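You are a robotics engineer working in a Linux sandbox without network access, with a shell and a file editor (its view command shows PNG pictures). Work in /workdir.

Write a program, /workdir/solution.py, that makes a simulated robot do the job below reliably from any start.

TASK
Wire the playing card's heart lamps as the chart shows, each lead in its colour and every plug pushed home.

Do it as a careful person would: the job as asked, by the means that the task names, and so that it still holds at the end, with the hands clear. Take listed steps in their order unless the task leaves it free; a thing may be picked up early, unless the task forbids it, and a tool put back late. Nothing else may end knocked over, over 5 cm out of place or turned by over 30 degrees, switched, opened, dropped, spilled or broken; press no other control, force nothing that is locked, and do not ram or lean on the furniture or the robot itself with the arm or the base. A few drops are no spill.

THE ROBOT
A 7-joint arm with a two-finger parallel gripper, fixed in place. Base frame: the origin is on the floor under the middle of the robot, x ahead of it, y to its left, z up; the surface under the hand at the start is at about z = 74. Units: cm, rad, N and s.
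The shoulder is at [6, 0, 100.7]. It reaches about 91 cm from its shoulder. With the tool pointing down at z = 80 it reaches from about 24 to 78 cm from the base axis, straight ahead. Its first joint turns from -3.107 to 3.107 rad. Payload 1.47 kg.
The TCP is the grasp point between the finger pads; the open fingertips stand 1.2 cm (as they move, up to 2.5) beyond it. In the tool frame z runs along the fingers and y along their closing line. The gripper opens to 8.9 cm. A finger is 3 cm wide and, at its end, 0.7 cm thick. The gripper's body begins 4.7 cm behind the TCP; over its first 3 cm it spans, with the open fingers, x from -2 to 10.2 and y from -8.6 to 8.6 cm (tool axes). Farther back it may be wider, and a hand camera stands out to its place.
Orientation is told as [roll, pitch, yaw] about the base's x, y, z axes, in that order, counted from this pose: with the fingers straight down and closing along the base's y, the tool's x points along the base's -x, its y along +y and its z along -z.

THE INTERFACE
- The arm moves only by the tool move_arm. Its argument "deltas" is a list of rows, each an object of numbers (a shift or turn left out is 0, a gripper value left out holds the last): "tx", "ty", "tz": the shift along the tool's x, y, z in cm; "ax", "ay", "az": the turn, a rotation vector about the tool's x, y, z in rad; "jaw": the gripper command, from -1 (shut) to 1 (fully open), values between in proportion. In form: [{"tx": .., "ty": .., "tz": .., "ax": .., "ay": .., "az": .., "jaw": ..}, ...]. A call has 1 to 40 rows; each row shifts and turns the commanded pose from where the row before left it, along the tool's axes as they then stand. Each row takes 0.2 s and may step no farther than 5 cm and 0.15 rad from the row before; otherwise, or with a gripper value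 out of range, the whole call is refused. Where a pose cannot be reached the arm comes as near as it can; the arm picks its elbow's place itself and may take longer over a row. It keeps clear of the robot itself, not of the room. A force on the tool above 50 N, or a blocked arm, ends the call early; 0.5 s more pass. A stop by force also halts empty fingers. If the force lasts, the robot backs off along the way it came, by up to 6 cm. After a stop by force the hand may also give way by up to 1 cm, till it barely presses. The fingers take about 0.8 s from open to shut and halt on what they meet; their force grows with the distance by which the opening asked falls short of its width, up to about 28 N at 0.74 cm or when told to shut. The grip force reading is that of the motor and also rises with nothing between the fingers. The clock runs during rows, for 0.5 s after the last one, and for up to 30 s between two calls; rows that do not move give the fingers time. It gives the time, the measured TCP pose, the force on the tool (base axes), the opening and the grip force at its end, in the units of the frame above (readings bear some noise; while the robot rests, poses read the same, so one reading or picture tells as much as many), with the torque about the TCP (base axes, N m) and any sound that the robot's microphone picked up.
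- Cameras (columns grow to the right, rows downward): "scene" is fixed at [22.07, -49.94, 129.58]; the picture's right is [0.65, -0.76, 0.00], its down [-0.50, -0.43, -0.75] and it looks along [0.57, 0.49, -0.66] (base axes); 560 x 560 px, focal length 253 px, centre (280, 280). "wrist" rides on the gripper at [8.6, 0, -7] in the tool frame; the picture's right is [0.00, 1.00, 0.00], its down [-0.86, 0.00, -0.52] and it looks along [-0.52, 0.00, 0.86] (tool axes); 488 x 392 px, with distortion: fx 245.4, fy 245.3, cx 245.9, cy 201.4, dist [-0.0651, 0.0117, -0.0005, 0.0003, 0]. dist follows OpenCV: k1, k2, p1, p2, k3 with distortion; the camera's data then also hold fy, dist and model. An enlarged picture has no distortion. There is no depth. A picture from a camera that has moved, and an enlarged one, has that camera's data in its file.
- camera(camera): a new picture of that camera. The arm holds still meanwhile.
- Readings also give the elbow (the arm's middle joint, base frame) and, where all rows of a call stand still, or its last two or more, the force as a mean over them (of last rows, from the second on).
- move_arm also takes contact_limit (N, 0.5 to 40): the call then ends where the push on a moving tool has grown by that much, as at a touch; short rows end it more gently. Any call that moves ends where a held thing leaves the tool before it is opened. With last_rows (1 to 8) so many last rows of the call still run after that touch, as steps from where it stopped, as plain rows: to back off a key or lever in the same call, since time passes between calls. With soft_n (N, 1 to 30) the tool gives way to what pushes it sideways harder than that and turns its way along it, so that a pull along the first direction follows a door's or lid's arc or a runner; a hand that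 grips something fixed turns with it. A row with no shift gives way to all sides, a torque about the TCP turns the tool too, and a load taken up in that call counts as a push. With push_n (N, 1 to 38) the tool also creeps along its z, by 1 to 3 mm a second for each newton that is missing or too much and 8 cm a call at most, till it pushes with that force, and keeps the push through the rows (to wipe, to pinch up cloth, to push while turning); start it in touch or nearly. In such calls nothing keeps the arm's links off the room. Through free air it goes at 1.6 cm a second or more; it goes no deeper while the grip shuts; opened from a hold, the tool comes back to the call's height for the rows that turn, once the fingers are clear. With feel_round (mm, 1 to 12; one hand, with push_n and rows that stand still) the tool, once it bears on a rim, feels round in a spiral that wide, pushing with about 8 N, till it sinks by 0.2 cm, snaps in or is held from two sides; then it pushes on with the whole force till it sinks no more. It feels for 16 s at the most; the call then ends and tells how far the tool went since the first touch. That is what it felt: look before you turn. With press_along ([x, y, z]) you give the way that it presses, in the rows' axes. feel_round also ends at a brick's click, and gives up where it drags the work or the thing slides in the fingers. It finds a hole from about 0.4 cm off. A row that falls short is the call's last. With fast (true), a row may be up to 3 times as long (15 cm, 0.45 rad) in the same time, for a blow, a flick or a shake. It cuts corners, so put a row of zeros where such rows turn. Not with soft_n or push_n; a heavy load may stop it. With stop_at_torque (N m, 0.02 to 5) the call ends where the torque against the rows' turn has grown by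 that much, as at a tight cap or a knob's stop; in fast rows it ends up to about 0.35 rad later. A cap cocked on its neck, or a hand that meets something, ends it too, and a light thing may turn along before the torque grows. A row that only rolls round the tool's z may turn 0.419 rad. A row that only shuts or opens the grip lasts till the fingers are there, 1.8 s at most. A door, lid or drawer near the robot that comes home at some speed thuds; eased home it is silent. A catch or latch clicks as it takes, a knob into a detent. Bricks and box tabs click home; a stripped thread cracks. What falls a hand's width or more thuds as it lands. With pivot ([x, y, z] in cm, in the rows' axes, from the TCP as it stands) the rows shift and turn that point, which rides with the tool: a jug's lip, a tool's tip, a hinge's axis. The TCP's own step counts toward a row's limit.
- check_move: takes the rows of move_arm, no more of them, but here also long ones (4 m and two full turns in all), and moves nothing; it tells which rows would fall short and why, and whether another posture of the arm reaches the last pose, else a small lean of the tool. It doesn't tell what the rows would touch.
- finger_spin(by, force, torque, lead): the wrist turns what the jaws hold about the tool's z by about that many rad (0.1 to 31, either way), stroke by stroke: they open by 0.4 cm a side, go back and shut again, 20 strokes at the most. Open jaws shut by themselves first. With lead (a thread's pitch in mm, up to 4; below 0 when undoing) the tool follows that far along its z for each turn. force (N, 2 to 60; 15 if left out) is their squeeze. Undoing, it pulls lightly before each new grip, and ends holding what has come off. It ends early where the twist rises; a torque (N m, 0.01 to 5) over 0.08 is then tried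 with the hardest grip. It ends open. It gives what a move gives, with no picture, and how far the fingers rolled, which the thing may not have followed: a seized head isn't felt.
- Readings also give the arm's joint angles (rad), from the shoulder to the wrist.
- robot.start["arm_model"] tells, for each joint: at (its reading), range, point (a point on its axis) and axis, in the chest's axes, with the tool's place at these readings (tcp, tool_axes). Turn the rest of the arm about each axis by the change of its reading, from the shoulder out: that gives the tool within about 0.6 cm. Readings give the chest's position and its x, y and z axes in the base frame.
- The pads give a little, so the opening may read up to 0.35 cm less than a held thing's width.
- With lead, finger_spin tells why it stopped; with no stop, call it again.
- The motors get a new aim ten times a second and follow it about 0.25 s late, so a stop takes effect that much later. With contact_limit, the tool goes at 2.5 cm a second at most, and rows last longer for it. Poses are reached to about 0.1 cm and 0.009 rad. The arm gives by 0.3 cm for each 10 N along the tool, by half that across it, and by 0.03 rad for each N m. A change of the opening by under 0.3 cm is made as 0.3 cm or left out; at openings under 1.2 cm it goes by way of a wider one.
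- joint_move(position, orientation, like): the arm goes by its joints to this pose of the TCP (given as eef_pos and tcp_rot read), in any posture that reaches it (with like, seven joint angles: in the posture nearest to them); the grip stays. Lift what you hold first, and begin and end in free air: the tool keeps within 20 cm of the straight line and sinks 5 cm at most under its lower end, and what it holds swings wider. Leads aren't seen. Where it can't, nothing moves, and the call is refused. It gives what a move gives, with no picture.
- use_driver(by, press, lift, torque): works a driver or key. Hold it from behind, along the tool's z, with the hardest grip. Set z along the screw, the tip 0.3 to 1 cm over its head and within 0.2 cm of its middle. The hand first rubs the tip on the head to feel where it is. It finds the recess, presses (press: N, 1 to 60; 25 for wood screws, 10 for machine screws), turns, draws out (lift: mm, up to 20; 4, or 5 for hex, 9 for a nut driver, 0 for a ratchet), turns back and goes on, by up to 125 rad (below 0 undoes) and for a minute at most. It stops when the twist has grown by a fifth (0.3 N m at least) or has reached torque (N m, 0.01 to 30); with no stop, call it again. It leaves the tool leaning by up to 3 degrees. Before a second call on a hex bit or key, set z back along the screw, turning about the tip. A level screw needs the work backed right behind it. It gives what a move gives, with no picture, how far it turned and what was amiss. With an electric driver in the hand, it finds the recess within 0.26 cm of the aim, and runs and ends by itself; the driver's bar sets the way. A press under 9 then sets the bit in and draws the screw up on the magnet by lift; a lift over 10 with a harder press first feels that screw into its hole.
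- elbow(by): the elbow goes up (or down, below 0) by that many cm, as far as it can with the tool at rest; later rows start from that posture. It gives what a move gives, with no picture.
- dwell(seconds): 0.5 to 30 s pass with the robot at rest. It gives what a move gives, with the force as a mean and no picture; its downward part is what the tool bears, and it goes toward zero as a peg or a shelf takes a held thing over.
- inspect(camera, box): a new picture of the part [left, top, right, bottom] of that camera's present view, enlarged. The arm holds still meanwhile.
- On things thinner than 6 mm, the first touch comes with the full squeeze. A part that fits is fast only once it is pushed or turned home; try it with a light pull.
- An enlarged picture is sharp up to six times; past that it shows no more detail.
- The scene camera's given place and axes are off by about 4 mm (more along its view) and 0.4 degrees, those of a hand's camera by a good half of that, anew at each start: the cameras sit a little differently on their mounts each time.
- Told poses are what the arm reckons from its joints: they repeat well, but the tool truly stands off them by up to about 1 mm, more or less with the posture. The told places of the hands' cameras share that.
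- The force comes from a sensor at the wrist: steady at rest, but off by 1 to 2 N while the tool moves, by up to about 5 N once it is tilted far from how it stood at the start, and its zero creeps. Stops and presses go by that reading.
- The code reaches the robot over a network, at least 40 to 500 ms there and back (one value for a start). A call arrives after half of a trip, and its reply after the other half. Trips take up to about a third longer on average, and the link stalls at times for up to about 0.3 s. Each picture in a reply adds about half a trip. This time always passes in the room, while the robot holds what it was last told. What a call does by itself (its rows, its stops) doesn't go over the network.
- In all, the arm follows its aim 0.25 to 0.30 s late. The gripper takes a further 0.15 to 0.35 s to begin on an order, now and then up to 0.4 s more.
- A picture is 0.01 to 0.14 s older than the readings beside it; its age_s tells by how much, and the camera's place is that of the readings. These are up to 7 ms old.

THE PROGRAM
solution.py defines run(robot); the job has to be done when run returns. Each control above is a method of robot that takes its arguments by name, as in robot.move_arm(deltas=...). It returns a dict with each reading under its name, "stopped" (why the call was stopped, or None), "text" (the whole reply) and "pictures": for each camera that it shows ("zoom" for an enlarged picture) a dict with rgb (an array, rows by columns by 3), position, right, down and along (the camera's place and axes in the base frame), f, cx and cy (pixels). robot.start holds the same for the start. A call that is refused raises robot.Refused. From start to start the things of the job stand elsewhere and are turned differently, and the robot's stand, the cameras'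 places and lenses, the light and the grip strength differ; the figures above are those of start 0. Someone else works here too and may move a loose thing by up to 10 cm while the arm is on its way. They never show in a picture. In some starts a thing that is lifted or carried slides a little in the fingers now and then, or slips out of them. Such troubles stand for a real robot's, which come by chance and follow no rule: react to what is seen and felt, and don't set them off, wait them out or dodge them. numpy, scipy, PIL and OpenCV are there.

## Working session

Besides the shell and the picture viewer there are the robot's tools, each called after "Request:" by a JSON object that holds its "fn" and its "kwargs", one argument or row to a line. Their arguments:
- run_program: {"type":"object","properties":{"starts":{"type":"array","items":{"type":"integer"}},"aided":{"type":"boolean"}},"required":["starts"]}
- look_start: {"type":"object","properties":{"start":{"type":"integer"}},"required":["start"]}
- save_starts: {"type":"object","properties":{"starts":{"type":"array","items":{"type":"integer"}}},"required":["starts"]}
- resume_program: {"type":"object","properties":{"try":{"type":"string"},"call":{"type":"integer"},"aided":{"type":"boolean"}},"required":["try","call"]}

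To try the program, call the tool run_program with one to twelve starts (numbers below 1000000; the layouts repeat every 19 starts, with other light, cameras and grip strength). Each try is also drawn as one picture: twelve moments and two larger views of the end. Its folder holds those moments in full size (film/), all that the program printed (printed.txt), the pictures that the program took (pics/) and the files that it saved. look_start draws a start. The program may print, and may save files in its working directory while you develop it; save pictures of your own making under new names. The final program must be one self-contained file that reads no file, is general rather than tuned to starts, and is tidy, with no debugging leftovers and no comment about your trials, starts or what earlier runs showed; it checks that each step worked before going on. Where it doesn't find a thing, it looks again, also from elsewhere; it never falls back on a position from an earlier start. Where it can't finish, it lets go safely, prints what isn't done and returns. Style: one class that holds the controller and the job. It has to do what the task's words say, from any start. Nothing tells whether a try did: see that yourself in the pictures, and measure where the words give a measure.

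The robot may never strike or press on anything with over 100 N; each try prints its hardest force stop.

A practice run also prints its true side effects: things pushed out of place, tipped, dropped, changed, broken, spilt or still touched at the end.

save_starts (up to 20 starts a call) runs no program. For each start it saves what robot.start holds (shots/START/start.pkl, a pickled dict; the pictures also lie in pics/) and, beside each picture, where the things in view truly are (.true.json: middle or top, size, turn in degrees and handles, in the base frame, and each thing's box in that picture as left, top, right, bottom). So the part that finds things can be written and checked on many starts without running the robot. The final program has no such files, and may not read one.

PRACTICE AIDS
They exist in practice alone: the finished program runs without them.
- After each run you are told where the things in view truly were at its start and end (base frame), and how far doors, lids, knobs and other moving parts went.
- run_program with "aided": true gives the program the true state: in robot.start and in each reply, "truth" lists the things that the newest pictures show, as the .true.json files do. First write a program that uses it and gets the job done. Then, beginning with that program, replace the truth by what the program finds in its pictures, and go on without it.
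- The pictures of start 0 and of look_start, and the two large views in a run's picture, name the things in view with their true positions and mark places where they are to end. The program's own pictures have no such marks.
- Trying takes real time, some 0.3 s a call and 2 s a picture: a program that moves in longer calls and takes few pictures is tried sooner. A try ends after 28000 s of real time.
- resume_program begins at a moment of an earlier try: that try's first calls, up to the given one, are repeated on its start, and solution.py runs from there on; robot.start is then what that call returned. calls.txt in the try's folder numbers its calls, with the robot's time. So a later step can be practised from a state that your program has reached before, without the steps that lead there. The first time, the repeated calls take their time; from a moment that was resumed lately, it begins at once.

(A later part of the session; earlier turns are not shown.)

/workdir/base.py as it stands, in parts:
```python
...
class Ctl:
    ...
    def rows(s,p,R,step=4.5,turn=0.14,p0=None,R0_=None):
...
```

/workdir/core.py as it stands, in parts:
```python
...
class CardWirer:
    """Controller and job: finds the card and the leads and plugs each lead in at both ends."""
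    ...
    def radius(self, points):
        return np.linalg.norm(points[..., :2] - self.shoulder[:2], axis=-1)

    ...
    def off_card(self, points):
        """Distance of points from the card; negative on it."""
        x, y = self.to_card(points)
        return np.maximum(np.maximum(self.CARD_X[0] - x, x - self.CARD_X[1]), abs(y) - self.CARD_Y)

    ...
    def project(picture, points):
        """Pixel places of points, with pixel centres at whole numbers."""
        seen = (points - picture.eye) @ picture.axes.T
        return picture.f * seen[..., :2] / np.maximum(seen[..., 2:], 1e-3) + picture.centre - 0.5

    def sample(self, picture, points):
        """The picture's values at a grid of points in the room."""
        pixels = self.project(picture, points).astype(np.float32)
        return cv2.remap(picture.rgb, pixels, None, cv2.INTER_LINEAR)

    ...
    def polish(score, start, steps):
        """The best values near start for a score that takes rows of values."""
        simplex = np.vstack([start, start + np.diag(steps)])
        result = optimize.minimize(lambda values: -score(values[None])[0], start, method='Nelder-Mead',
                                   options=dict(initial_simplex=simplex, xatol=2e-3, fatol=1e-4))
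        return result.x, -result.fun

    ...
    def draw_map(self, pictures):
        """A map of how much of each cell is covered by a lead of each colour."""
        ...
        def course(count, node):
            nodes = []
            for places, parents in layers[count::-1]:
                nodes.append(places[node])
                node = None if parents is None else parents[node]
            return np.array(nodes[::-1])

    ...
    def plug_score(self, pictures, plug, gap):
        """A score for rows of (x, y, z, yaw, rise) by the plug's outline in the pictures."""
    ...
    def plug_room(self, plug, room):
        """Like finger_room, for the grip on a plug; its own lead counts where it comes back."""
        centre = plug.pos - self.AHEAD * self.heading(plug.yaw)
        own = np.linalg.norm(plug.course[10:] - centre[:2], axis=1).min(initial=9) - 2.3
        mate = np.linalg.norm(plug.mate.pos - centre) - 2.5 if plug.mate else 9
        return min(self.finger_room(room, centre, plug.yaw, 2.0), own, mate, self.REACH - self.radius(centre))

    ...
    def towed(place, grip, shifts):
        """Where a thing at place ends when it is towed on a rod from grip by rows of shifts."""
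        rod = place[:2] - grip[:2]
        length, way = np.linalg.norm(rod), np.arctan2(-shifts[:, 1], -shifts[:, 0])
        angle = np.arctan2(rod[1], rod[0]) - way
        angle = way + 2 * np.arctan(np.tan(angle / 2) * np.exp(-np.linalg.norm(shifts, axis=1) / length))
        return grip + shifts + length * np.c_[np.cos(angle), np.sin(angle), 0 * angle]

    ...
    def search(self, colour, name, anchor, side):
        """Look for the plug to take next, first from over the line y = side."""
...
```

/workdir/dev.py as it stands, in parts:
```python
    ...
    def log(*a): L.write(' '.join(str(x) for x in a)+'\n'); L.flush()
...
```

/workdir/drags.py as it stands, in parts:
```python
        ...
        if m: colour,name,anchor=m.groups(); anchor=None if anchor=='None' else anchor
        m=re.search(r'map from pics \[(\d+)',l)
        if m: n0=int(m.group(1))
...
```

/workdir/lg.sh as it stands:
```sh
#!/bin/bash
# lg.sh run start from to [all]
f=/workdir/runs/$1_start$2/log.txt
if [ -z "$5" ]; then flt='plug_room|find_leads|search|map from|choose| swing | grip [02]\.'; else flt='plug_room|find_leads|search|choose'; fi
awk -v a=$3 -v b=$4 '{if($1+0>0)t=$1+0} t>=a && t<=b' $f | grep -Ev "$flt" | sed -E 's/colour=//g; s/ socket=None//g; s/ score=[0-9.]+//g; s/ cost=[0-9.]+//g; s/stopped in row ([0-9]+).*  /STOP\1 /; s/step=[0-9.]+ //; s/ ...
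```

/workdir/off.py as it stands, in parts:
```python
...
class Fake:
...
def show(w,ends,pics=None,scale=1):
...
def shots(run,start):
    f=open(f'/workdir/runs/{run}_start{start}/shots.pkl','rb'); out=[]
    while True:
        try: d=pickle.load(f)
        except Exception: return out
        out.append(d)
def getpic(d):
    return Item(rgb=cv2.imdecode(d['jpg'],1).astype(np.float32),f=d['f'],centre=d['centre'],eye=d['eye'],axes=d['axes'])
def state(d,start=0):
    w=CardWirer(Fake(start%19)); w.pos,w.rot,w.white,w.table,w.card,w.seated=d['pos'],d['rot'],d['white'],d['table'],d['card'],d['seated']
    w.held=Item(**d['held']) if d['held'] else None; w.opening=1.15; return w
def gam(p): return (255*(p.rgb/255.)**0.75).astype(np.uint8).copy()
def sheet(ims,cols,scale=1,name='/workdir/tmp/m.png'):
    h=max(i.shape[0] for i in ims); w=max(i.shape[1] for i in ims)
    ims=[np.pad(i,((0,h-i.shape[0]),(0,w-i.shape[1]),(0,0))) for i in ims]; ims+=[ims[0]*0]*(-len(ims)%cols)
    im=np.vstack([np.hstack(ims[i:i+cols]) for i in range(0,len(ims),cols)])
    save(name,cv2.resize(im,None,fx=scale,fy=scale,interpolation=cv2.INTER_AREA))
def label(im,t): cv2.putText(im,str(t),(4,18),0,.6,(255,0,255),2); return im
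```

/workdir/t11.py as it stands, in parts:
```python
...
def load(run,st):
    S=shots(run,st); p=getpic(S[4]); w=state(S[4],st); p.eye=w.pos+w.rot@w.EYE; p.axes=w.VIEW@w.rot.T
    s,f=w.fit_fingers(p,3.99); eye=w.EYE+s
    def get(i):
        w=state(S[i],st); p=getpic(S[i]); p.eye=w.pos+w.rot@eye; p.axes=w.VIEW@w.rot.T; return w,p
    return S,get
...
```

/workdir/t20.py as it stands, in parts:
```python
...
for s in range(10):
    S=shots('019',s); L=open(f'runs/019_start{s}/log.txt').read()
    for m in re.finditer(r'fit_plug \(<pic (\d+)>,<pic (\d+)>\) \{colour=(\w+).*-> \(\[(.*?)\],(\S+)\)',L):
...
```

```bash
cd /workdir && cat > t21.py <<'E'
from off import *
D=pickle.load(open('tmp/drags019.pkl','rb')); w=CardWirer(Fake(0))
def ftl(chain,shift,seg,rod=False):
    # chain: points from grip to plug centre at 0.5 spacing
    idx=np.unique(np.r_[np.arange(0,len(chain)-1,seg),len(chain)-1]); 
    if len(idx)>2 and idx[-1]-idx[-2]<seg/2: idx=np.delete(idx,-2)
    P=chain[idx].copy(); l=np.linalg.norm(np.diff(P,axis=0),axis=1); n=int(np.linalg.norm(shift)/0.5)
    for _ in range(n):
        P[0]+=shift[:2]/n
        for i in range(len(l)):
            d=P[i+1]-P[i]; r=np.linalg.norm(d)
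            if rod or r>l[i]: P[i+1]=P[i]+d*l[i]/r
    return P[-1]
res=[]
for d in D:
    p=d['plug']; k=int(round(d['length']*2)); A=[e for e in d['after'] if not e.socket]
    if not A: continue
    for e,ch in((p,p.course[:k+1][::-1]),(p.mate,p.course[k:])):
        if e is None or e.socket or len(ch)<2: continue
        ch=np.vstack([ch,ch[-1]+np.outer(np.arange(1,6)/5,e.pos[:2]-ch[-1])])
        pr=[w.towed(e.pos,d['point'],d['shift'][None])[0,:2]]+[ftl(ch,d['shift'],s,r) for s,r in((2,0),(4,0),(8,0),(14,0),(4,1),(8,1),(14,1))]
        tr=min(A,key=lambda a:np.linalg.norm(a.pos[:2]-np.mean(pr,0)))
        res.append([np.linalg.norm(tr.pos[:2]-q) for q in pr]+[np.linalg.norm(d['shift'])])
res=np.array(res); print(len(res)); print(np.round(np.percentile(res,[25,50,75,90,100],axis=0),2))
for d in D: print(d['s'],d['name'],'A' if d['anchor'] else '',np.round(d['plug'].pos[:2]).astype(int).tolist(),'r%.0f'%w.radius(d['plug'].pos),d['length'],np.round(d['shift'][:2]).astype(int).tolist(),end=' | ')
E
python3 t21.py
```

```text
144
[[ 1.99  2.35  2.31  2.23  1.98  2.31  2.22  1.98  8.  ]
 [ 2.9   3.29  3.27  3.23  3.01  3.27  3.18  3.01 14.  ]
 [ 3.78  4.27  4.33  4.19  4.    4.36  4.14  4.   22.  ]
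 [ 4.77  5.95  5.9   5.63  4.84  5.9   5.62  4.84 26.  ]
 [21.19 10.18 10.1   9.51  8.24 10.04  8.94  8.22 38.  ]]
0 2 OUT  [64, 19] r61 19.5 [-17, 5] | 0 3 OUT  [76, 35] r79 18.5 [-26, 0] | 0 2 IN  [63, -34] r66 19.5 [-12, 2] | 0 2 IN  [50, -30] r54 17.5 [-6, 2] | 0 battery  [75, 26] r74 19.5 [-17, 5] | 0 button  [81, -35] r83 23.5 [-22, -3] | 0 1 IN  [48, -27] r50 21.5 [-5, -3] | 1 2 OUT  [82, 27] r80 31.5 [-36, -11] | 1 2 OUT  [43, 20] r42 21.5 [-6, -15] | 1 3 OUT  [65, 25] r64 25.5 [-22, -3] | 1 3 OUT  [42, 17] r40 3.5 [-7, -5] | 1 4 IN A [44, 28] r47 4.5 [-6, -5] | 1 battery  [58, 30] r60 20.5 [-12, 0] | 1 button  [82, -24] r80 20.5 [-20, -3] | 1 1 IN  [71, -49] r81 17.5 [-27, 13] | 2 2 OUT  [63, 27] r63 19.5 [-6, 1] | 2 3 IN A [48, 20] r46 2.5 [-6, -10] | 2 3 OUT  [83, 34] r84 21.5 [-22, -3] | 2 3 OUT  [58, 33] r62 20.5 [-12, 2] | 2 2 IN  [72, -29] r72 19.5 [-12, 0] | 2 2 IN  [58, -36] r63 18.5 [-13, -4] | 2 battery  [67, 36] r71 19.5 [-16, 2] | 2 1 IN  [78, -34] r80 18.5 [-32, 0] | 2 1 IN  [51, -43] r62 19.5 [-6, -2] | 3 2 OUT  [60, 19] r57 19.5 [-6, -1] | 3 3 OUT  [67, 39] r72 18.5 [-16, 0] | 3 2 IN  [64, -42] r71 19.5 [-7, 4] | 3 battery  [79, 21] r76 19.5 [-14, 0] | 3 button  [83, -33] r84 19.5 [-24, 0] | 3 button  [58, -40] r65 19.5 [-12, -2] | 3 1 IN  [73, -49] r83 19.5 [-27, 13] | 4 2 OUT  [72, 29] r72 23.5 [-10, -1] | 4 3 IN A [48, 20] r47 4.5 [-7, -12] | 4 3 OUT  [65, 43] r73 19.5 [-16, 0] | 4 2 IN  [82, -27] r81 8.5 [-32, -5] | 4 2 IN  [50, -30] r54 19.5 [-13, -9] | 4 1 OUT A [49, -38] r57 4.5 [-3, 7] | 4 button  [66, -24] r64 15.5 [-13, -4] | 4 button  [52, -27] r53 17.5 [-7, -3] | 4 1 IN  [65, -37] r69 19.5 [-8, 1] | 5 3 IN A [46, 14] r42 2.5 [-5, -13] | 5 2 IN  [77, -35] r79 13.5 [-31, 9] | 5 2 IN  [44, -29] r48 21.5 [-8, -14] | 5 1 OUT A [45, -42] r57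 14.5 [-5, 9] | 5 1 OUT A [42, -39] r53 6.5 [-7, 4] | 5 1 OUT A [35, -33] r44 8.5 [-4, 4] | 5 1 OUT A [32, -29] r39 8.5 [-2, 6] | 5 1 OUT A [33, -26] r37 13.5 [3, 7] | 5 1 OUT A [34, -20] r34 11.5 [-1, 6] | 5 1 OUT A [36, -12] r32 9.5 [0, 6] | 5 1 OUT A [36, -5] r30 5.5 [0, 6] | 5 battery  [70, 30] r71 15.5 [-8, -1] | 6 2 OUT  [59, 45] r70 12.5 [-22, 0] | 6 3 OUT  [70, 29] r71 19.5 [-16, 8] | 6 2 IN  [60, -38] r66 19.5 [-5, 3] | 6 battery  [81, 36] r83 19.5 [-24, -4] | 6 battery  [55, 40] r63 20.5 [-10, -1] | 6 button  [84, -25] r82 19.5 [-24, 0] | 6 1 IN  [78, -34] r79 18.5 [-26, -4] | 7 2 OUT  [73, 31] r74 19.5 [-16, 0] | 7 2 OUT  [56, 38] r63 17.5 [-10, 3] | 7 3 IN A [41, 24] r42 2.5 [0, -6] | 8 2 OUT  [68, 27] r67 22.5 [-13, 4] | 8 2 OUT  [52, 25] r53 16.5 [-8, -1] | 8 3 OUT  [61, 46] r71 19.5 [-9, -4] | 8 2 IN  [82, -27] r81 20.5 [-22, 0] | 8 2 IN  [58, -33] r61 18.5 [-11, -4] | 8 1 OUT A [47, -26] r49 4.5 [-9, 4] | 8 battery  [72, 36] r75 20.5 [-11, -4] | 8 button  [64, -24] r63 19.5 [-13, -4] | 8 1 IN  [83, -37] r85 19.5 [-23, 7] | 9 2 OUT  [73, 17] r69 15.5 [-8, 1] | 9 3 IN A [56, 15] r52 7.5 [-18, -16] | 9 3 OUT  [77, 38] r80 19.5 [-24, 0] | 9 2 IN  [73, -41] r79 20.5 [-19, 6] | 9 2 IN  [53, -33] r58 17.5 [-8, 6] | 9 battery  [65, 31] r67 20.5 [-18, 2] | 9 button  [74, -32] r75 26.5 [-14, -2] | 9 1 IN  [48, -27] r50 22.5 [-6, -1] | 9 1 IN  [44, -31] r49 28.5 [-6, 0] | 
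```

```bash
cd /workdir && cat > t22.py <<'E'
from off import *
D=pickle.load(open('tmp/drags019.pkl','rb')); ims=[]; cache={}
for d in D:
    w=CardWirer(Fake(0))
    if w.radius(d['plug'].pos)>67 or d['s']==5: continue
    s=d['s']; S=cache.get(s) or shots('019',s); cache={s:S}
    n=d['n0']; w=state(S[n],s); pics=[getpic(S[k]) for k in range(n,n+4)]; w.draw_map(pics); p=d['plug']
    im=show(w,[],pics); H,W=im.shape[:2]; m=w.map
    px=lambda q:(int(round(W-1-(q[1]-m.corner[1])/w.CELL)),int(round(H-1-(q[0]-m.corner[0])/w.CELL)))
    room=w.room(p); cv2.circle(im,px(p.pos),22,(255,255,0),1)
    c=np.array(px(p.pos)); im=np.pad(im,((100,100),(100,100),(0,0)))[c[1]:c[1]+200,c[0]:c[0]+200].copy()
    cv2.putText(im,'%d %.1f %s'%(s,w.plug_room(p,room),'%.1f'%w.plug_room(p.mate,room) if not p.mate.socket else ''),(2,14),0,.5,(255,0,255),1); ims.append(im)
sheet(ims,7,1)
E
python3 t22.py
```

```text
(no output)
```

View /workdir/tmp/m.png

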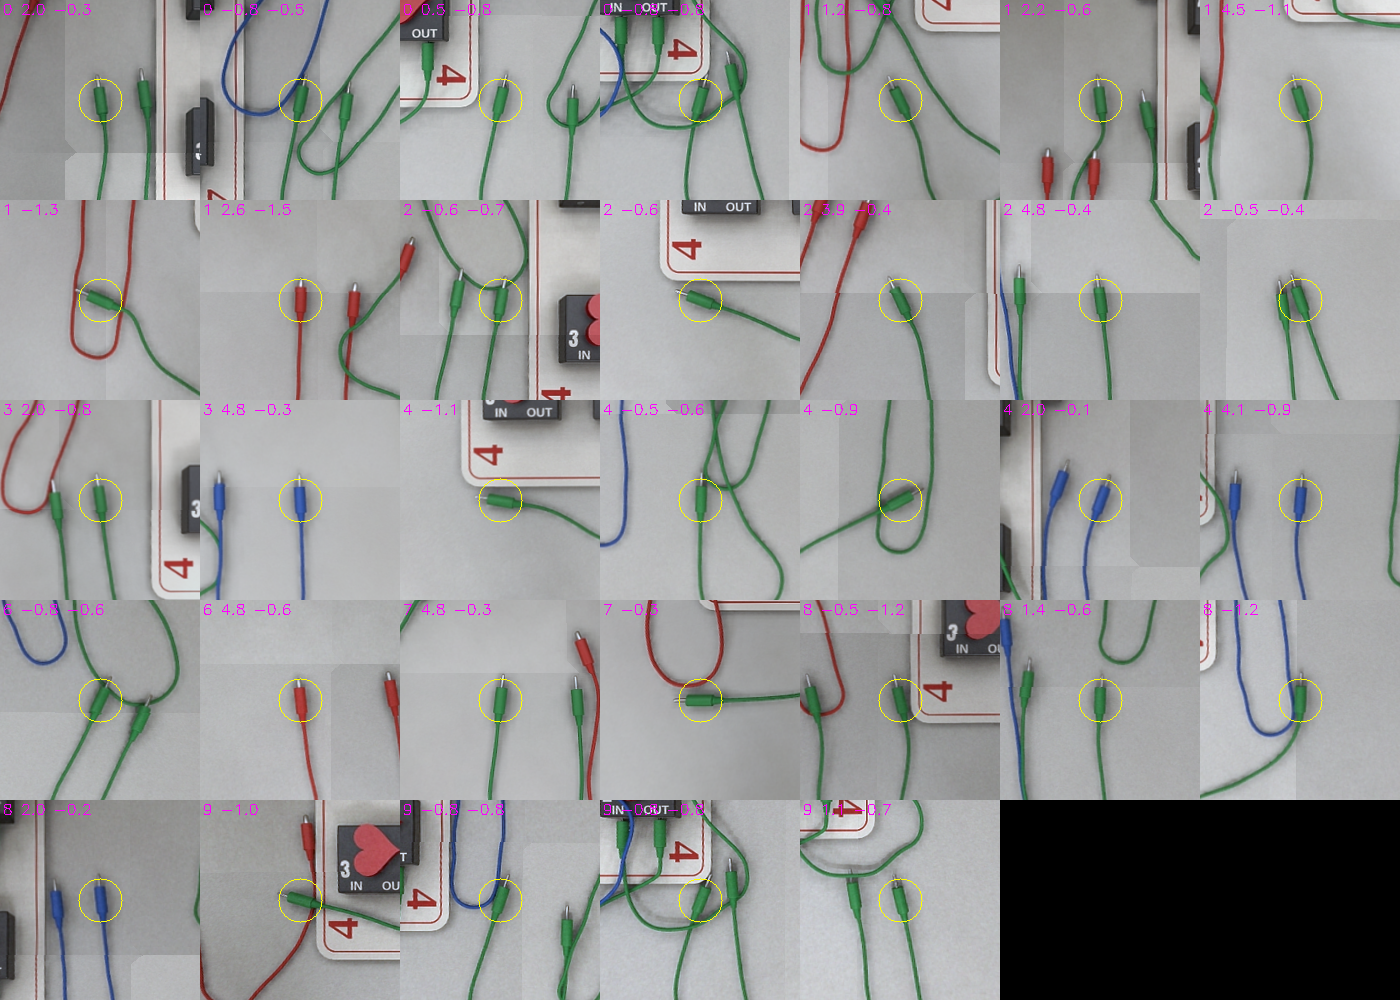

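```bash
cd /workdir && cat > t23.py <<'E'
from off import *
ims=[]
for s,n in ((1,9),(3,9),(8,9)):
    S=shots('019',s)
    import re
    ns=[int(x) for x in re.findall(r'map from pics \[(\d+)',open(f'runs/019_start{s}/log.txt').read())]
    l=[n for n in ns if S[n]['eye'][1]>20][0]; r=[n for n in ns if S[n]['eye'][1]<-20][0]
    for n in(l,r):
        w=state(S[n],s); pics=[getpic(S[k]) for k in range(n,n+4)]; eye=pics[0].eye
        x,y=np.meshgrid(np.arange(10,110,.2),eye[1]+np.arange(-50,50,.2),indexing='ij'); P=np.stack([x,y,x*0+74.4],-1)
        rgb=np.zeros(P.shape,np.float32); best=np.zeros(x.shape)
        for p in pics:
            px=w.project(p,P); ins=np.minimum(px,np.array(p.rgb.shape[1::-1])-1-px).min(-1); b=ins>best; rgb[b],best[b]=w.sample(p,P)[b],ins[b]
        im=np.ascontiguousarray(rgb[::-1,::-1]).astype(np.uint8)
        for xx in(20,80,90,100): cv2.line(im,(0,int((110-xx)*5)),(30,int((110-xx)*5)),(255,0,255),1); cv2.putText(im,str(xx),(32,int((110-xx)*5)+4),0,.4,(255,0,255))
        ims.append(im)
sheet([ims[i] for i in(0,2,4,1,3,5)],3,1)
E
python3 t23.py
```

```text
(no output)
```

View /workdir/tmp/m.png

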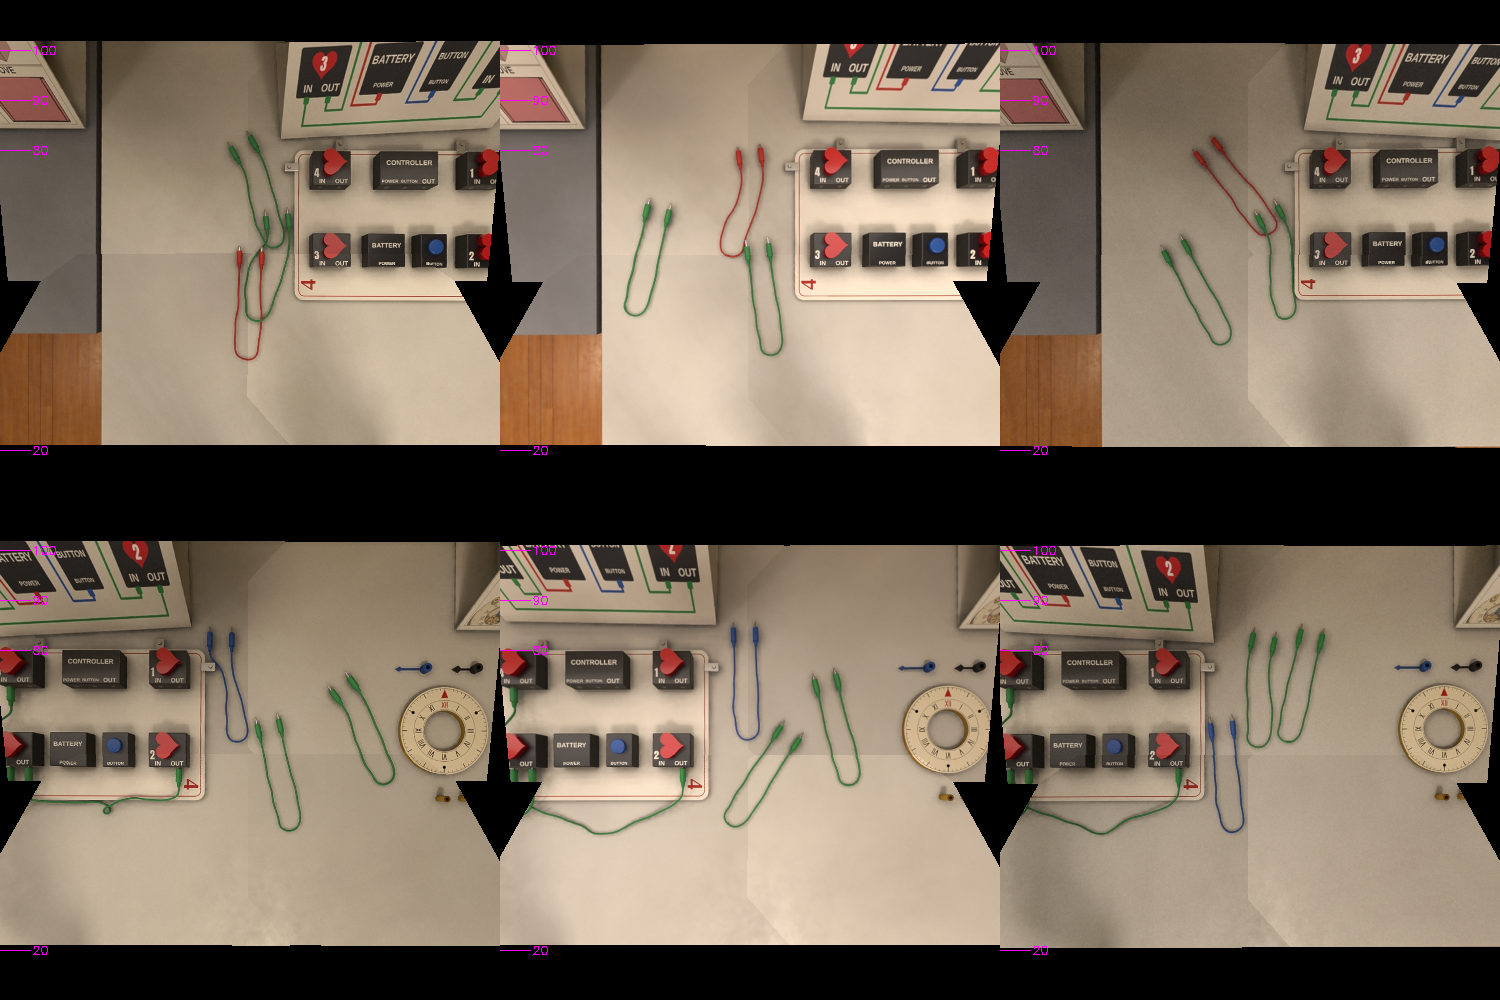

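```bash
cd /workdir && cat > fin.py <<'E'
# fin.py run cols starts... : the last survey of each try
from off import *
import re
run=sys.argv[1]; ims=[]
for s in map(int,sys.argv[3:]):
    S=shots(run,s); 
    idx=[i for i in range(len(S)-3) if S[i]['eye'][2]>112 and all(np.linalg.norm(S[i+k]['eye']-S[i]['eye'])<1 for k in range(4)) and abs(S[i]['axes']-S[i+1]['axes']).max()<1e-3 and abs(S[i+2]['axes']-S[i+1]['axes']).max()>.1]
    n=idx[-1]; w=state(S[n],s); pics=[getpic(S[k]) for k in range(n,n+4)]; w.draw_map(pics)
    im=show(w,[],pics); H,W=im.shape[:2]; top=H-int((82-20)*10); c=int(W-(w.card[1]-w.map.corner[1])*10)
    im=np.pad(im,((0,0),(300,300),(0,0)))[top:top+460,c:c+600]
    ims.append(label(np.ascontiguousarray(im),s))
sheet(ims,int(sys.argv[2]),0.8)
E
python3 fin.py 019 3 1 2 3 4 6 8 9; W=200 ./lg.sh 019 1 37 242 | grep -E ">pick|>drag|>connect"
```

```text
37 >connect green 2 OUT None 27.83
43 >drag {green pos=[81.5,27.11,74.4] yaw=0.52 mate=[79.3,30.91,74.4] margin=40.78} 2 OUT
89 >drag {green pos=[43.0,20.28,74.4] yaw=0.41 mate=[53.1,22.48,74.4] margin=40.23} 2 OUT
126 >pick {green pos=[36.3,10.31,74.4] yaw=1.04 mate=[42.8,12.01,74.4] margin=40.09} 2.41
183 >connect green 3 IN 2 OUT 3.63
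190 >pick {green pos=[41.9,2.54,74.4] yaw=1.78 mate=[54.93,-19.19,74.4] margin=39.13} 1.41
242 >connect green 3 OUT None 27.83
```

View /workdir/tmp/m.png

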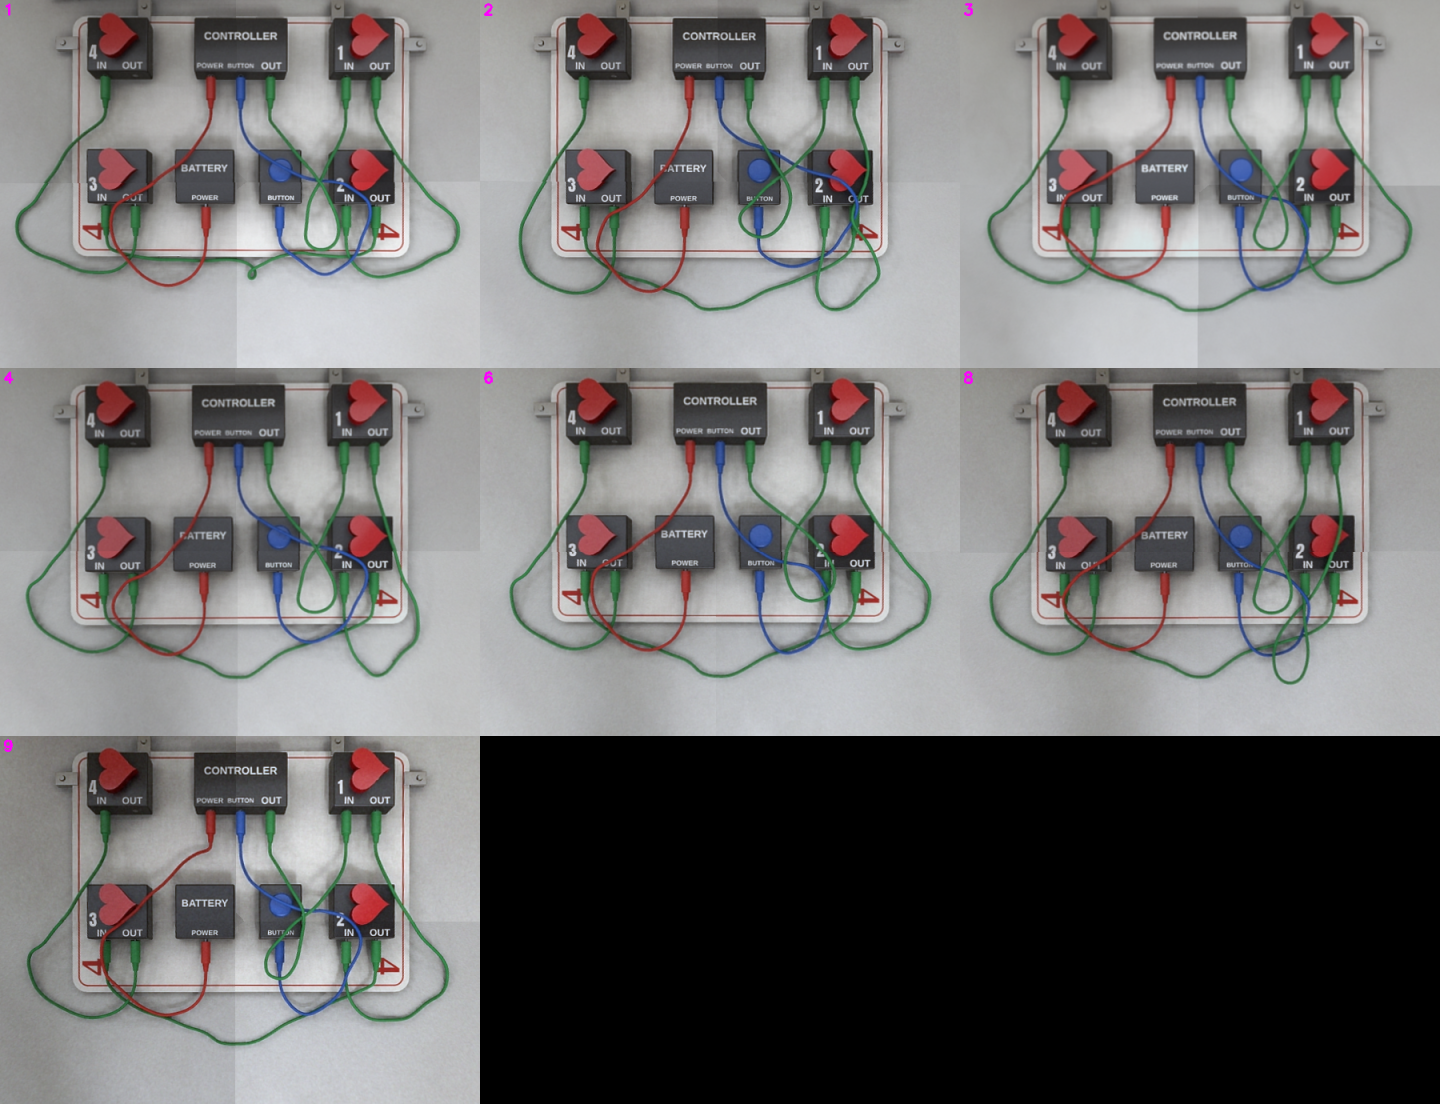

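```bash
cd /workdir && W=175 ./lg.sh 019 2 306 335 | cut -c1-175; W=175 ./lg.sh 019 4 768 802 | grep -E "find_ring|held|press|limit=6|find_pin"; W=175 ./lg.sh 019 4 1140 1200 | grep -E "find_ring|held|press|limit=6|find_pin|find_rim"
```

```text
310 move [50.65,15.57,83.01] <rot -0.00 -0.00> limit=5 -> True @ [50.73,15.52,82.96] F [0.5,0.2,-0.3] o 1.09 j [0.05,-2.8] #186
310 >insert 3 OUT
310 >find_socket 3 OUT
312 move [50.74,15.58,78.09] <rot -0.00 0.03> limit=5 -> True @ [50.76,15.54,78.04] F [0.6,0.3,-0.2] o 1.09 j [0.04,-2.77] #187
312 find_rim <pic 58> -> [-0.41,0.01,2.17]
312 find_ring <pic 58> [56.3,15.57,75.97] green -> [56.3,15.71,75.81]
314 move [52.34,15.72,78.63] <rot -0.00 0.03> limit=5 -> True @ [52.38,15.69,78.56] F [0.2,0.0,-0.1] o 1.09 j [0.05,-2.78] #189
316 move [53.86,15.71,78.6] <rot 0.00 0.04> limit=2.50 -> False @ [52.64,15.72,78.55] F [0.0,0.5,-0.6] o 1.09 j [0.05,-2.78] STOP5 #190
317 move [53.86,15.71,78.6] <rot 0.00 0.04> limit=2.50 -> False @ [52.69,15.72,78.58] F [-0.5,0.4,-0.7] o 1.09 j [0.05,-2.78] STOP4 #191
317 touch [1.0,0,0.0] 1.50 -> True @ [52.69,15.72,78.58] F [-0.5,0.4,-0.7] o 1.09 j [0.05,-2.78] STOP4 #191
317 depth [56.3,15.71,75.81] -> -0.35
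318 move [51.59,15.72,78.22] <rot -0.00 0.03> limit=5 -> True @ [51.61,15.7,78.3] F [0.2,0.0,0.0] o 1.09 j [0.05,-2.77] #192
318 find_ring <pic 59> [55.94,15.71,76.09] green -> [55.94,15.71,76.05]
318 find_socket -> [55.94,15.71,76.05]
318 >push_home [55.94,15.71,76.05] False
319 move [52.39,15.72,78.23] <rot -0.00 0.03> limit=5 -> True @ [52.35,15.72,78.26] F [-0.6,0.2,-0.1] o 1.09 j [0.05,-2.77] #194
321 move [53.27,15.72,78.24] limit=6 -> False @ [52.34,15.72,78.2] F [-0.9,-0.1,-0.1] o 1.09 j [0.05,-2.77] STOP4 #195
322 press 18 -> None @ [53.2,15.83,78.48] F [0.5,0.0,-0.6] o 0.0 j [0.05,-2.78] STOP3 #196
322 depth [55.94,15.71,76.05] -> 0.51
324 press 19 (0.02,0.02,0.02,0.02,-0.04,-0.04) -> None @ [54.74,15.81,78.39] F [-19.3,-2.3,10.0] o 0.0 j [0.06,-2.79] #197
324 depth [55.94,15.71,76.05] -> 2.01
326 press 19 (-0.02,-0.02,-0.02,-0.02,0.04,0.04) -> None @ [54.76,15.83,78.33] F [-17.3,-1.7,7.1] o 0.0 j [0.06,-2.79] #198
326 depth [55.94,15.71,76.05] -> 2.02
328 press 25 (0.00,0.00,0.00,0.00,-0.00,-0.00) -> None @ [54.77,15.84,78.34] F [-25.3,-1.6,11.2] o 0.0 j [0.07,-2.79] #199
328 push_home -> False
328 depth [55.94,15.71,76.05] -> 2.02
332 move [52.15,15.84,78.34] -> True @ [53.27,15.79,78.32] F [0.0,0.1,-0.4] o 0.0 j [0.07,-2.77] #200
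332 >find_socket 3 OUT
333 move [50.74,15.58,78.09] <rot -0.00 0.03> limit=5 -> True @ [51.54,15.56,78.14] F [1.4,-0.1,2.0] o 0.0 j [0.07,-2.76] #201
333 !find_socket the plug slipped out
333 !insert the plug slipped out
333 >recover 3 OUT None
770 find_ring <pic 132> [56.38,6.97,75.96] red -> [56.38,7.15,75.74]
775 find_ring <pic 133> [55.59,7.15,76.37] red -> [55.59,7.19,76.35]
779 move [53.25,7.12,78.01] limit=6 -> False @ [52.75,7.15,78.04] F [-1.4,-0.6,0.2] o 1.12 j [0.94,-2.52] STOP9 #442
781 press 18 -> None @ [53.13,7.17,77.68] F [-16.8,-1.2,2.8] o 1.15 j [0.92,-2.53] #443
783 press 19 (0.02,0.02,0.02,0.02,-0.04,-0.04) -> None @ [53.23,7.14,77.58] F [-16.3,-0.6,-0.2] o 1.12 j [0.92,-2.54] #444
785 press 19 (-0.02,-0.02,-0.02,-0.02,0.04,0.04) -> None @ [53.33,7.15,77.55] F [-18.9,-1.0,0.6] o 1.12 j [0.92,-2.54] #445
787 press 25 (0.00,0.00,0.00,0.00,-0.00,-0.00) -> None @ [53.52,7.15,77.52] F [-25.1,-2.3,3.6] o 1.12 j [0.91,-2.54] #446
791 find_pin <pic 134> -> 0.54
 held {red centre=[-0.43,0.03,1.57] rise=0.00 tip=[-2.83,0.03,1.57] roll=-0.00 end=[56.51,35.76,75.15]}
791 find_ring <pic 134> [56.38,6.97,75.96] red -> [56.38,7.19,75.76]
798 find_ring <pic 135> [55.76,7.19,76.25] red -> [55.76,7.19,76.21]
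801 move [53.54,7.16,77.87] limit=6 -> False @ [53.12,7.15,77.87] F [-1.4,-0.8,0.7] o 1.12 j [0.92,-2.53] STOP10 #457
1149 find_rim <pic 194> -> [-0.34,0.03,1.64]
1152 find_rim <pic 195> -> [-0.34,0.03,1.64]
1152 find_pin <pic 195> -> 0.65
 held {green centre=[-0.34,0.03,1.64] rise=-0.02 tip=[-3.13,0.03,1.66] roll=0.00 end=[55.52,-34.44,74.88]}
1168 find_rim <pic 196> -> [-0.35,0.03,1.64]
1168 find_ring <pic 196> [72.06,-9.75,75.96] green -> [72.06,-9.67,75.66]
1174 find_ring <pic 197> [71.49,-9.67,76.12] green -> [71.49,-9.65,76.02]
1177 move [68.93,-9.67,77.7] limit=6 -> False @ [68.12,-9.72,77.79] F [-0.4,0.0,1.1] o 1.15 j [-0.55,2.69] STOP5 #668
1179 press 18 -> None @ [68.79,-9.73,77.57] F [-17.9,2.0,5.5] o 1.12 j [-0.54,2.7] #669
1181 press 19 (0.02,0.02,0.02,0.02,-0.04,-0.04) -> None @ [69.0,-9.73,77.64] F [-20.7,2.6,7.6] o 1.12 j [-0.54,2.71] #670
1183 press 19 (-0.02,-0.02,-0.02,-0.02,0.04,0.04) -> None @ [69.11,-9.71,77.69] F [-16.4,1.7,6.0] o 1.12 j [-0.54,2.71] #671
1185 press 25 (0.00,0.00,0.00,0.00,-0.00,-0.00) -> None @ [69.4,-9.72,77.58] F [-24.6,2.4,9.0] o 1.12 j [-0.54,2.72] #672
1189 find_rim <pic 198> -> [-0.26,0.02,1.64]
1189 find_pin <pic 198> -> 0.64
 held {green centre=[-0.26,0.02,1.64] rise=-0.14 tip=[-2.96,0.01,1.84] roll=0.00 end=[55.52,-34.44,74.88]}
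1189 find_ring <pic 198> [72.06,-9.75,75.96] green -> [72.06,-9.67,75.62]
1197 find_ring <pic 199> [71.47,-9.67,76.1] green -> [71.47,-9.65,76.02]
```

```bash
cd /workdir && cat > hs.py <<'E'
import re,sys,glob,numpy as np
run=sys.argv[1]; rows=[]
for f in sorted(glob.glob(f'/workdir/runs/{run}_start*/log.txt')):
    s=f.split('start')[1].split('/')[0]; cur=None
    for l in open(f):
        if '>pick' in l: cur=dict(s=s,t=l.split()[0],ev='')
        if not cur: continue
        m=re.search(r'fit_plug.*-> \(\[(.*?)\]',l)
        if m: cur['pose']=eval(m.group(1))
        m=re.search(r'grip 0 .* o (\S+)',l)
        if m and 'o' not in cur: cur['o']=float(m.group(1))
        m=re.search(r'find_pin.*-> (\S+)',l)
        if m and 'fit' not in cur: cur['fit']=float(m.group(1))
        m=re.search(r'held \{colour=(\w+) centre=\[(.*?)\] rise=(\S+)',l)
        if m and 'c' not in cur: cur['col']=m.group(1); cur['c']=eval(m.group(2)); cur['rise']=float(m.group(3))
        m=re.search(r'>insert (.*)',l)
        if m: cur['name']=m.group(1)
        m=re.search(r'>push_home \[(.*?)\]',l)
        if m and 'ring' not in cur: cur['ring']=eval(m.group(1))
        if re.search(r' press (18|19|20|25) ',l): cur['ev']+='S' if 'SNAP' in l else '.'
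        if 'push_home ->' in l:
            if 'c' in cur: rows.append(cur)
            cur=None
print(len(rows))
for k,fn in(('z',lambda r:r['c'][2]),('x',lambda r:r['c'][0]),('fit',lambda r:r['fit']),('rise',lambda r:r['rise']),('o',lambda r:r['o']),('ringz',lambda r:r['ring'][2])): print(k,np.round(np.percentile([fn(r) for r in rows],[0,5,25,50,75,95,100]),2))
for r in rows:
    if r['ev']!='S' or abs(r['c'][2]-1.96)>.12 or abs(r['rise'])>.04 or (r['fit']<.62 and r['col']!='red'): print(r['s'],r['t'],r['name'],r['col'],'pose',r['pose'][2],r['pose'][4],'c',r['c'],'rise',r['rise'],'fit',r['fit'],'o',r['o'],'ringz',r['ring'][2],r['ev'])
print('red fits',[r['fit'] for r in rows if r['col']=='red'])
E
python3 hs.py 019
```

```text
108
z [1.56 1.77 1.95 1.96 1.97 2.   2.17]
x [-0.62 -0.6  -0.55 -0.53 -0.48 -0.4  -0.32]
fit [0.34 0.56 0.71 0.8  0.89 0.93 0.98]
rise [-0.04 -0.02 -0.01 -0.01 -0.    0.01  0.02]
o [1.09 1.12 1.15 1.15 1.16 1.17 1.17]
ringz [75.83 75.89 75.93 75.96 75.99 76.07 76.35]
0 691 controller POWER red pose 74.85 -0.09 c (-0.35, 0.01, 1.69) rise -0.008 fit 0.795 o 1.15 ringz 76.18 S
0 795 button blue pose 74.63 -0.11 c (-0.47, 0.01, 1.95) rise 0.0 fit 0.518 o 1.15 ringz 76.07 S
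1 478 2 IN green pose 74.43 -0.03 c (-0.53, 0.01, 1.95) rise 0.0 fit 0.595 o 1.15 ringz 75.96 .S
1 814 button blue pose 74.75 0.06 c (-0.48, 0.0, 1.95) rise 0.0 fit 0.603 o 1.15 ringz 75.96 S
2 73 2 OUT green pose 75.03 0.01 c (-0.38, 0.0, 1.56) rise -0.017 fit 0.727 o 1.17 ringz 76.34 .S
2 280 3 OUT green pose 74.94 -0.1 c (-0.41, 0.0, 2.17) rise -0.043 fit 0.728 o 1.09 ringz 76.05 ....
2 868 button blue pose 74.79 -0.08 c (-0.56, 0.02, 1.96) rise 0.0 fit 0.343 o 1.17 ringz 75.97 S
2 933 controller BUTTON blue pose 74.45 -0.07 c (-0.51, 0.0, 1.98) rise 0.0 fit 0.535 o 1.17 ringz 75.94 S
4 407 4 IN green pose 74.92 -0.09 c (-0.36, 0.03, 1.62) rise -0.014 fit 0.934 o 1.15 ringz 76.1 ..S
4 730 battery red pose 75.15 0.06 c (-0.53, 0.04, 1.57) rise 0.0 fit 0.602 o 1.15 ringz 76.35 ....
4 1130 1 IN green pose 74.88 -0.12 c (-0.34, 0.03, 1.64) rise -0.02 fit 0.656 o 1.15 ringz 76.02 ....
6 401 2 IN green pose 74.64 -0.08 c (-0.56, 0.01, 1.93) rise -0.011 fit 0.891 o 1.15 ringz 75.97 .S
8 360 4 IN green pose 74.85 -0.15 c (-0.32, 0.01, 1.66) rise -0.015 fit 0.89 o 1.16 ringz 76.25 S
8 783 battery red pose 74.52 -0.07 c (-0.48, 0.02, 1.94) rise -0.02 fit 0.667 o 1.16 ringz 75.83 .S
8 964 button blue pose 74.4 -0.07 c (-0.49, 0.02, 1.95) rise 0.0 fit 0.594 o 1.16 ringz 75.99 S
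9 87 2 OUT green pose 74.61 -0.06 c (-0.56, 0.01, 1.99) rise 0.0 fit 0.51 o 1.16 ringz 75.99 S
9 1184 button blue pose 74.51 -0.1 c (-0.5, 0.01, 1.96) rise 0.0 fit 0.582 o 1.16 ringz 76.01 S
9 1493 1 IN green pose 74.43 -0.06 c (-0.62, 0.01, 1.98) rise 0.0 fit 0.541 o 1.16 ringz 76.06 S
red fits [0.735, 0.795, 0.466, 0.8, 0.77, 0.837, 0.704, 0.732, 0.602, 0.861, 0.729, 0.809, 0.676, 0.798, 0.667, 0.803, 0.659, 0.876, 0.663]
```

```bash
cd /workdir && cat > t24.py <<'E'
from off import *
import re
res=[];tag=[]
for s in range(10):
    S=shots('019',s); L=open(f'runs/019_start{s}/log.txt').read()
    for m in re.finditer(r'(\d+) +fit_plug \(<pic (\d+)>,<pic (\d+)>\) \{colour=(\w+).*-> \(\[(.*?)\],(\S+)\)',L):
        n=int(m.group(3))+1; pose=np.array(eval(m.group(5))); w=state(S[n],s); P=[getpic(S[k]) for k in(n-2,n-1,n)]
        if S[n]['pos'][2]>80: continue
        plug=Item(colour=m.group(4),pos=pose[:3].copy(),yaw=pose[3],rise=pose[4])
        lying=w.table+w.RADIUS+w.CARD_TOP*(w.off_card(plug.pos)<0); r=[pose[2]-lying,pose[4]]
        for pics in(P[1:],P):
            p,fit=w.polish(w.plug_score(pics,plug,0.09),pose,[.05,.05,.1,.02,.05]); p,fit=w.polish(w.plug_score(pics,plug,0.06),p,[.05,.05,.1,.02,.05]); r+=[p[2]-lying,p[4]]
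        res.append(r); tag.append((s,m.group(1),plug.colour))
res=np.array(res); print(np.round(np.percentile(res,[0,5,25,50,75,95,100],axis=0),2))
med=np.median(res,0)
for t,r in zip(tag,res):
    if (abs(r-med)>[.24,.09]*3).any(): print(t,np.round(r,2))
E
python3 t24.py
```

```text
[[-0.22 -0.15 -0.5  -0.81 -0.24 -0.21]
 [-0.18 -0.12 -0.19 -0.22 -0.16 -0.14]
 [-0.08 -0.1  -0.07 -0.11 -0.07 -0.08]
 [ 0.01 -0.08  0.02 -0.1  -0.03 -0.05]
 [ 0.08 -0.07  0.09 -0.08  0.02 -0.03]
 [ 0.28 -0.03  0.27 -0.06  0.13  0.01]
 [ 0.61  0.06  0.84  0.09  0.37  0.09]]
(0, '327', 'green') [ 0.08 -0.08  0.15 -0.2  -0.02 -0.06]
(0, '468', 'green') [ 0.09 -0.05 -0.5  -0.1  -0.03 -0.14]
(0, '698', 'red') [ 0.28 -0.09  0.3  -0.36  0.09 -0.15]
(1, '487', 'green') [-0.15 -0.03 -0.23 -0.07 -0.19 -0.  ]
(1, '824', 'blue') [ 0.17  0.06 -0.14 -0.24  0.11 -0.08]
(1, '928', 'blue') [ 0.18 -0.13 -0.07 -0.09  0.1  -0.14]
(2, '82', 'green') [ 0.48  0.01  0.26 -0.51  0.24 -0.21]
(2, '290', 'green') [ 0.39 -0.1   0.55 -0.67  0.16 -0.19]
(2, '580', 'green') [-0.19 -0.03 -0.28 -0.01 -0.14 -0.01]
(2, '809', 'red') [ 0.2  -0.06  0.13 -0.33  0.09 -0.12]
(4, '414', 'green') [ 0.38 -0.09  0.84 -0.81  0.15 -0.19]
(4, '739', 'red') [ 0.61  0.06  0.59  0.09  0.37 -0.21]
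(4, '1139', 'green') [ 0.34 -0.12  0.32 -0.21  0.19 -0.12]
(4, '1240', 'green') [ 0.02  0.03  0.07 -0.12 -0.05 -0.03]
(5, '902', 'red') [ 0.17 -0.13  0.34 -0.18  0.09 -0.06]
(5, '966', 'red') [ 0.24 -0.1   0.25 -0.21  0.12 -0.08]
(7, '147', 'green') [-0.09 -0.06  0.09 -0.08 -0.06  0.07]
(8, '368', 'green') [ 0.28 -0.15 -0.01 -0.13  0.14 -0.2 ]
(9, '344', 'green') [-0.08 -0.07 -0.29 -0.07 -0.12 -0.07]
(9, '420', 'green') [-0.22 -0.03  0.06 -0.11 -0.2   0.09]
```

```bash
cd /workdir && python3 - <<'E'
from off import *
import re
ims=[]
for s,t in((2,82),(2,290),(4,414),(4,739),(4,1139)):
    S=shots('019',s); L=open(f'runs/019_start{s}/log.txt').read()
    n=int(re.search(r'\n%d +fit_plug \(<pic (\d+)>'%t,L).group(1))
    ims+=[label(gam(getpic(S[k])),'%d:%d'%(s,k)) for k in(n,n+1,n+2,n+3,n+4)]
sheet(ims,5,0.62)
E
```

```text
(no output)
```

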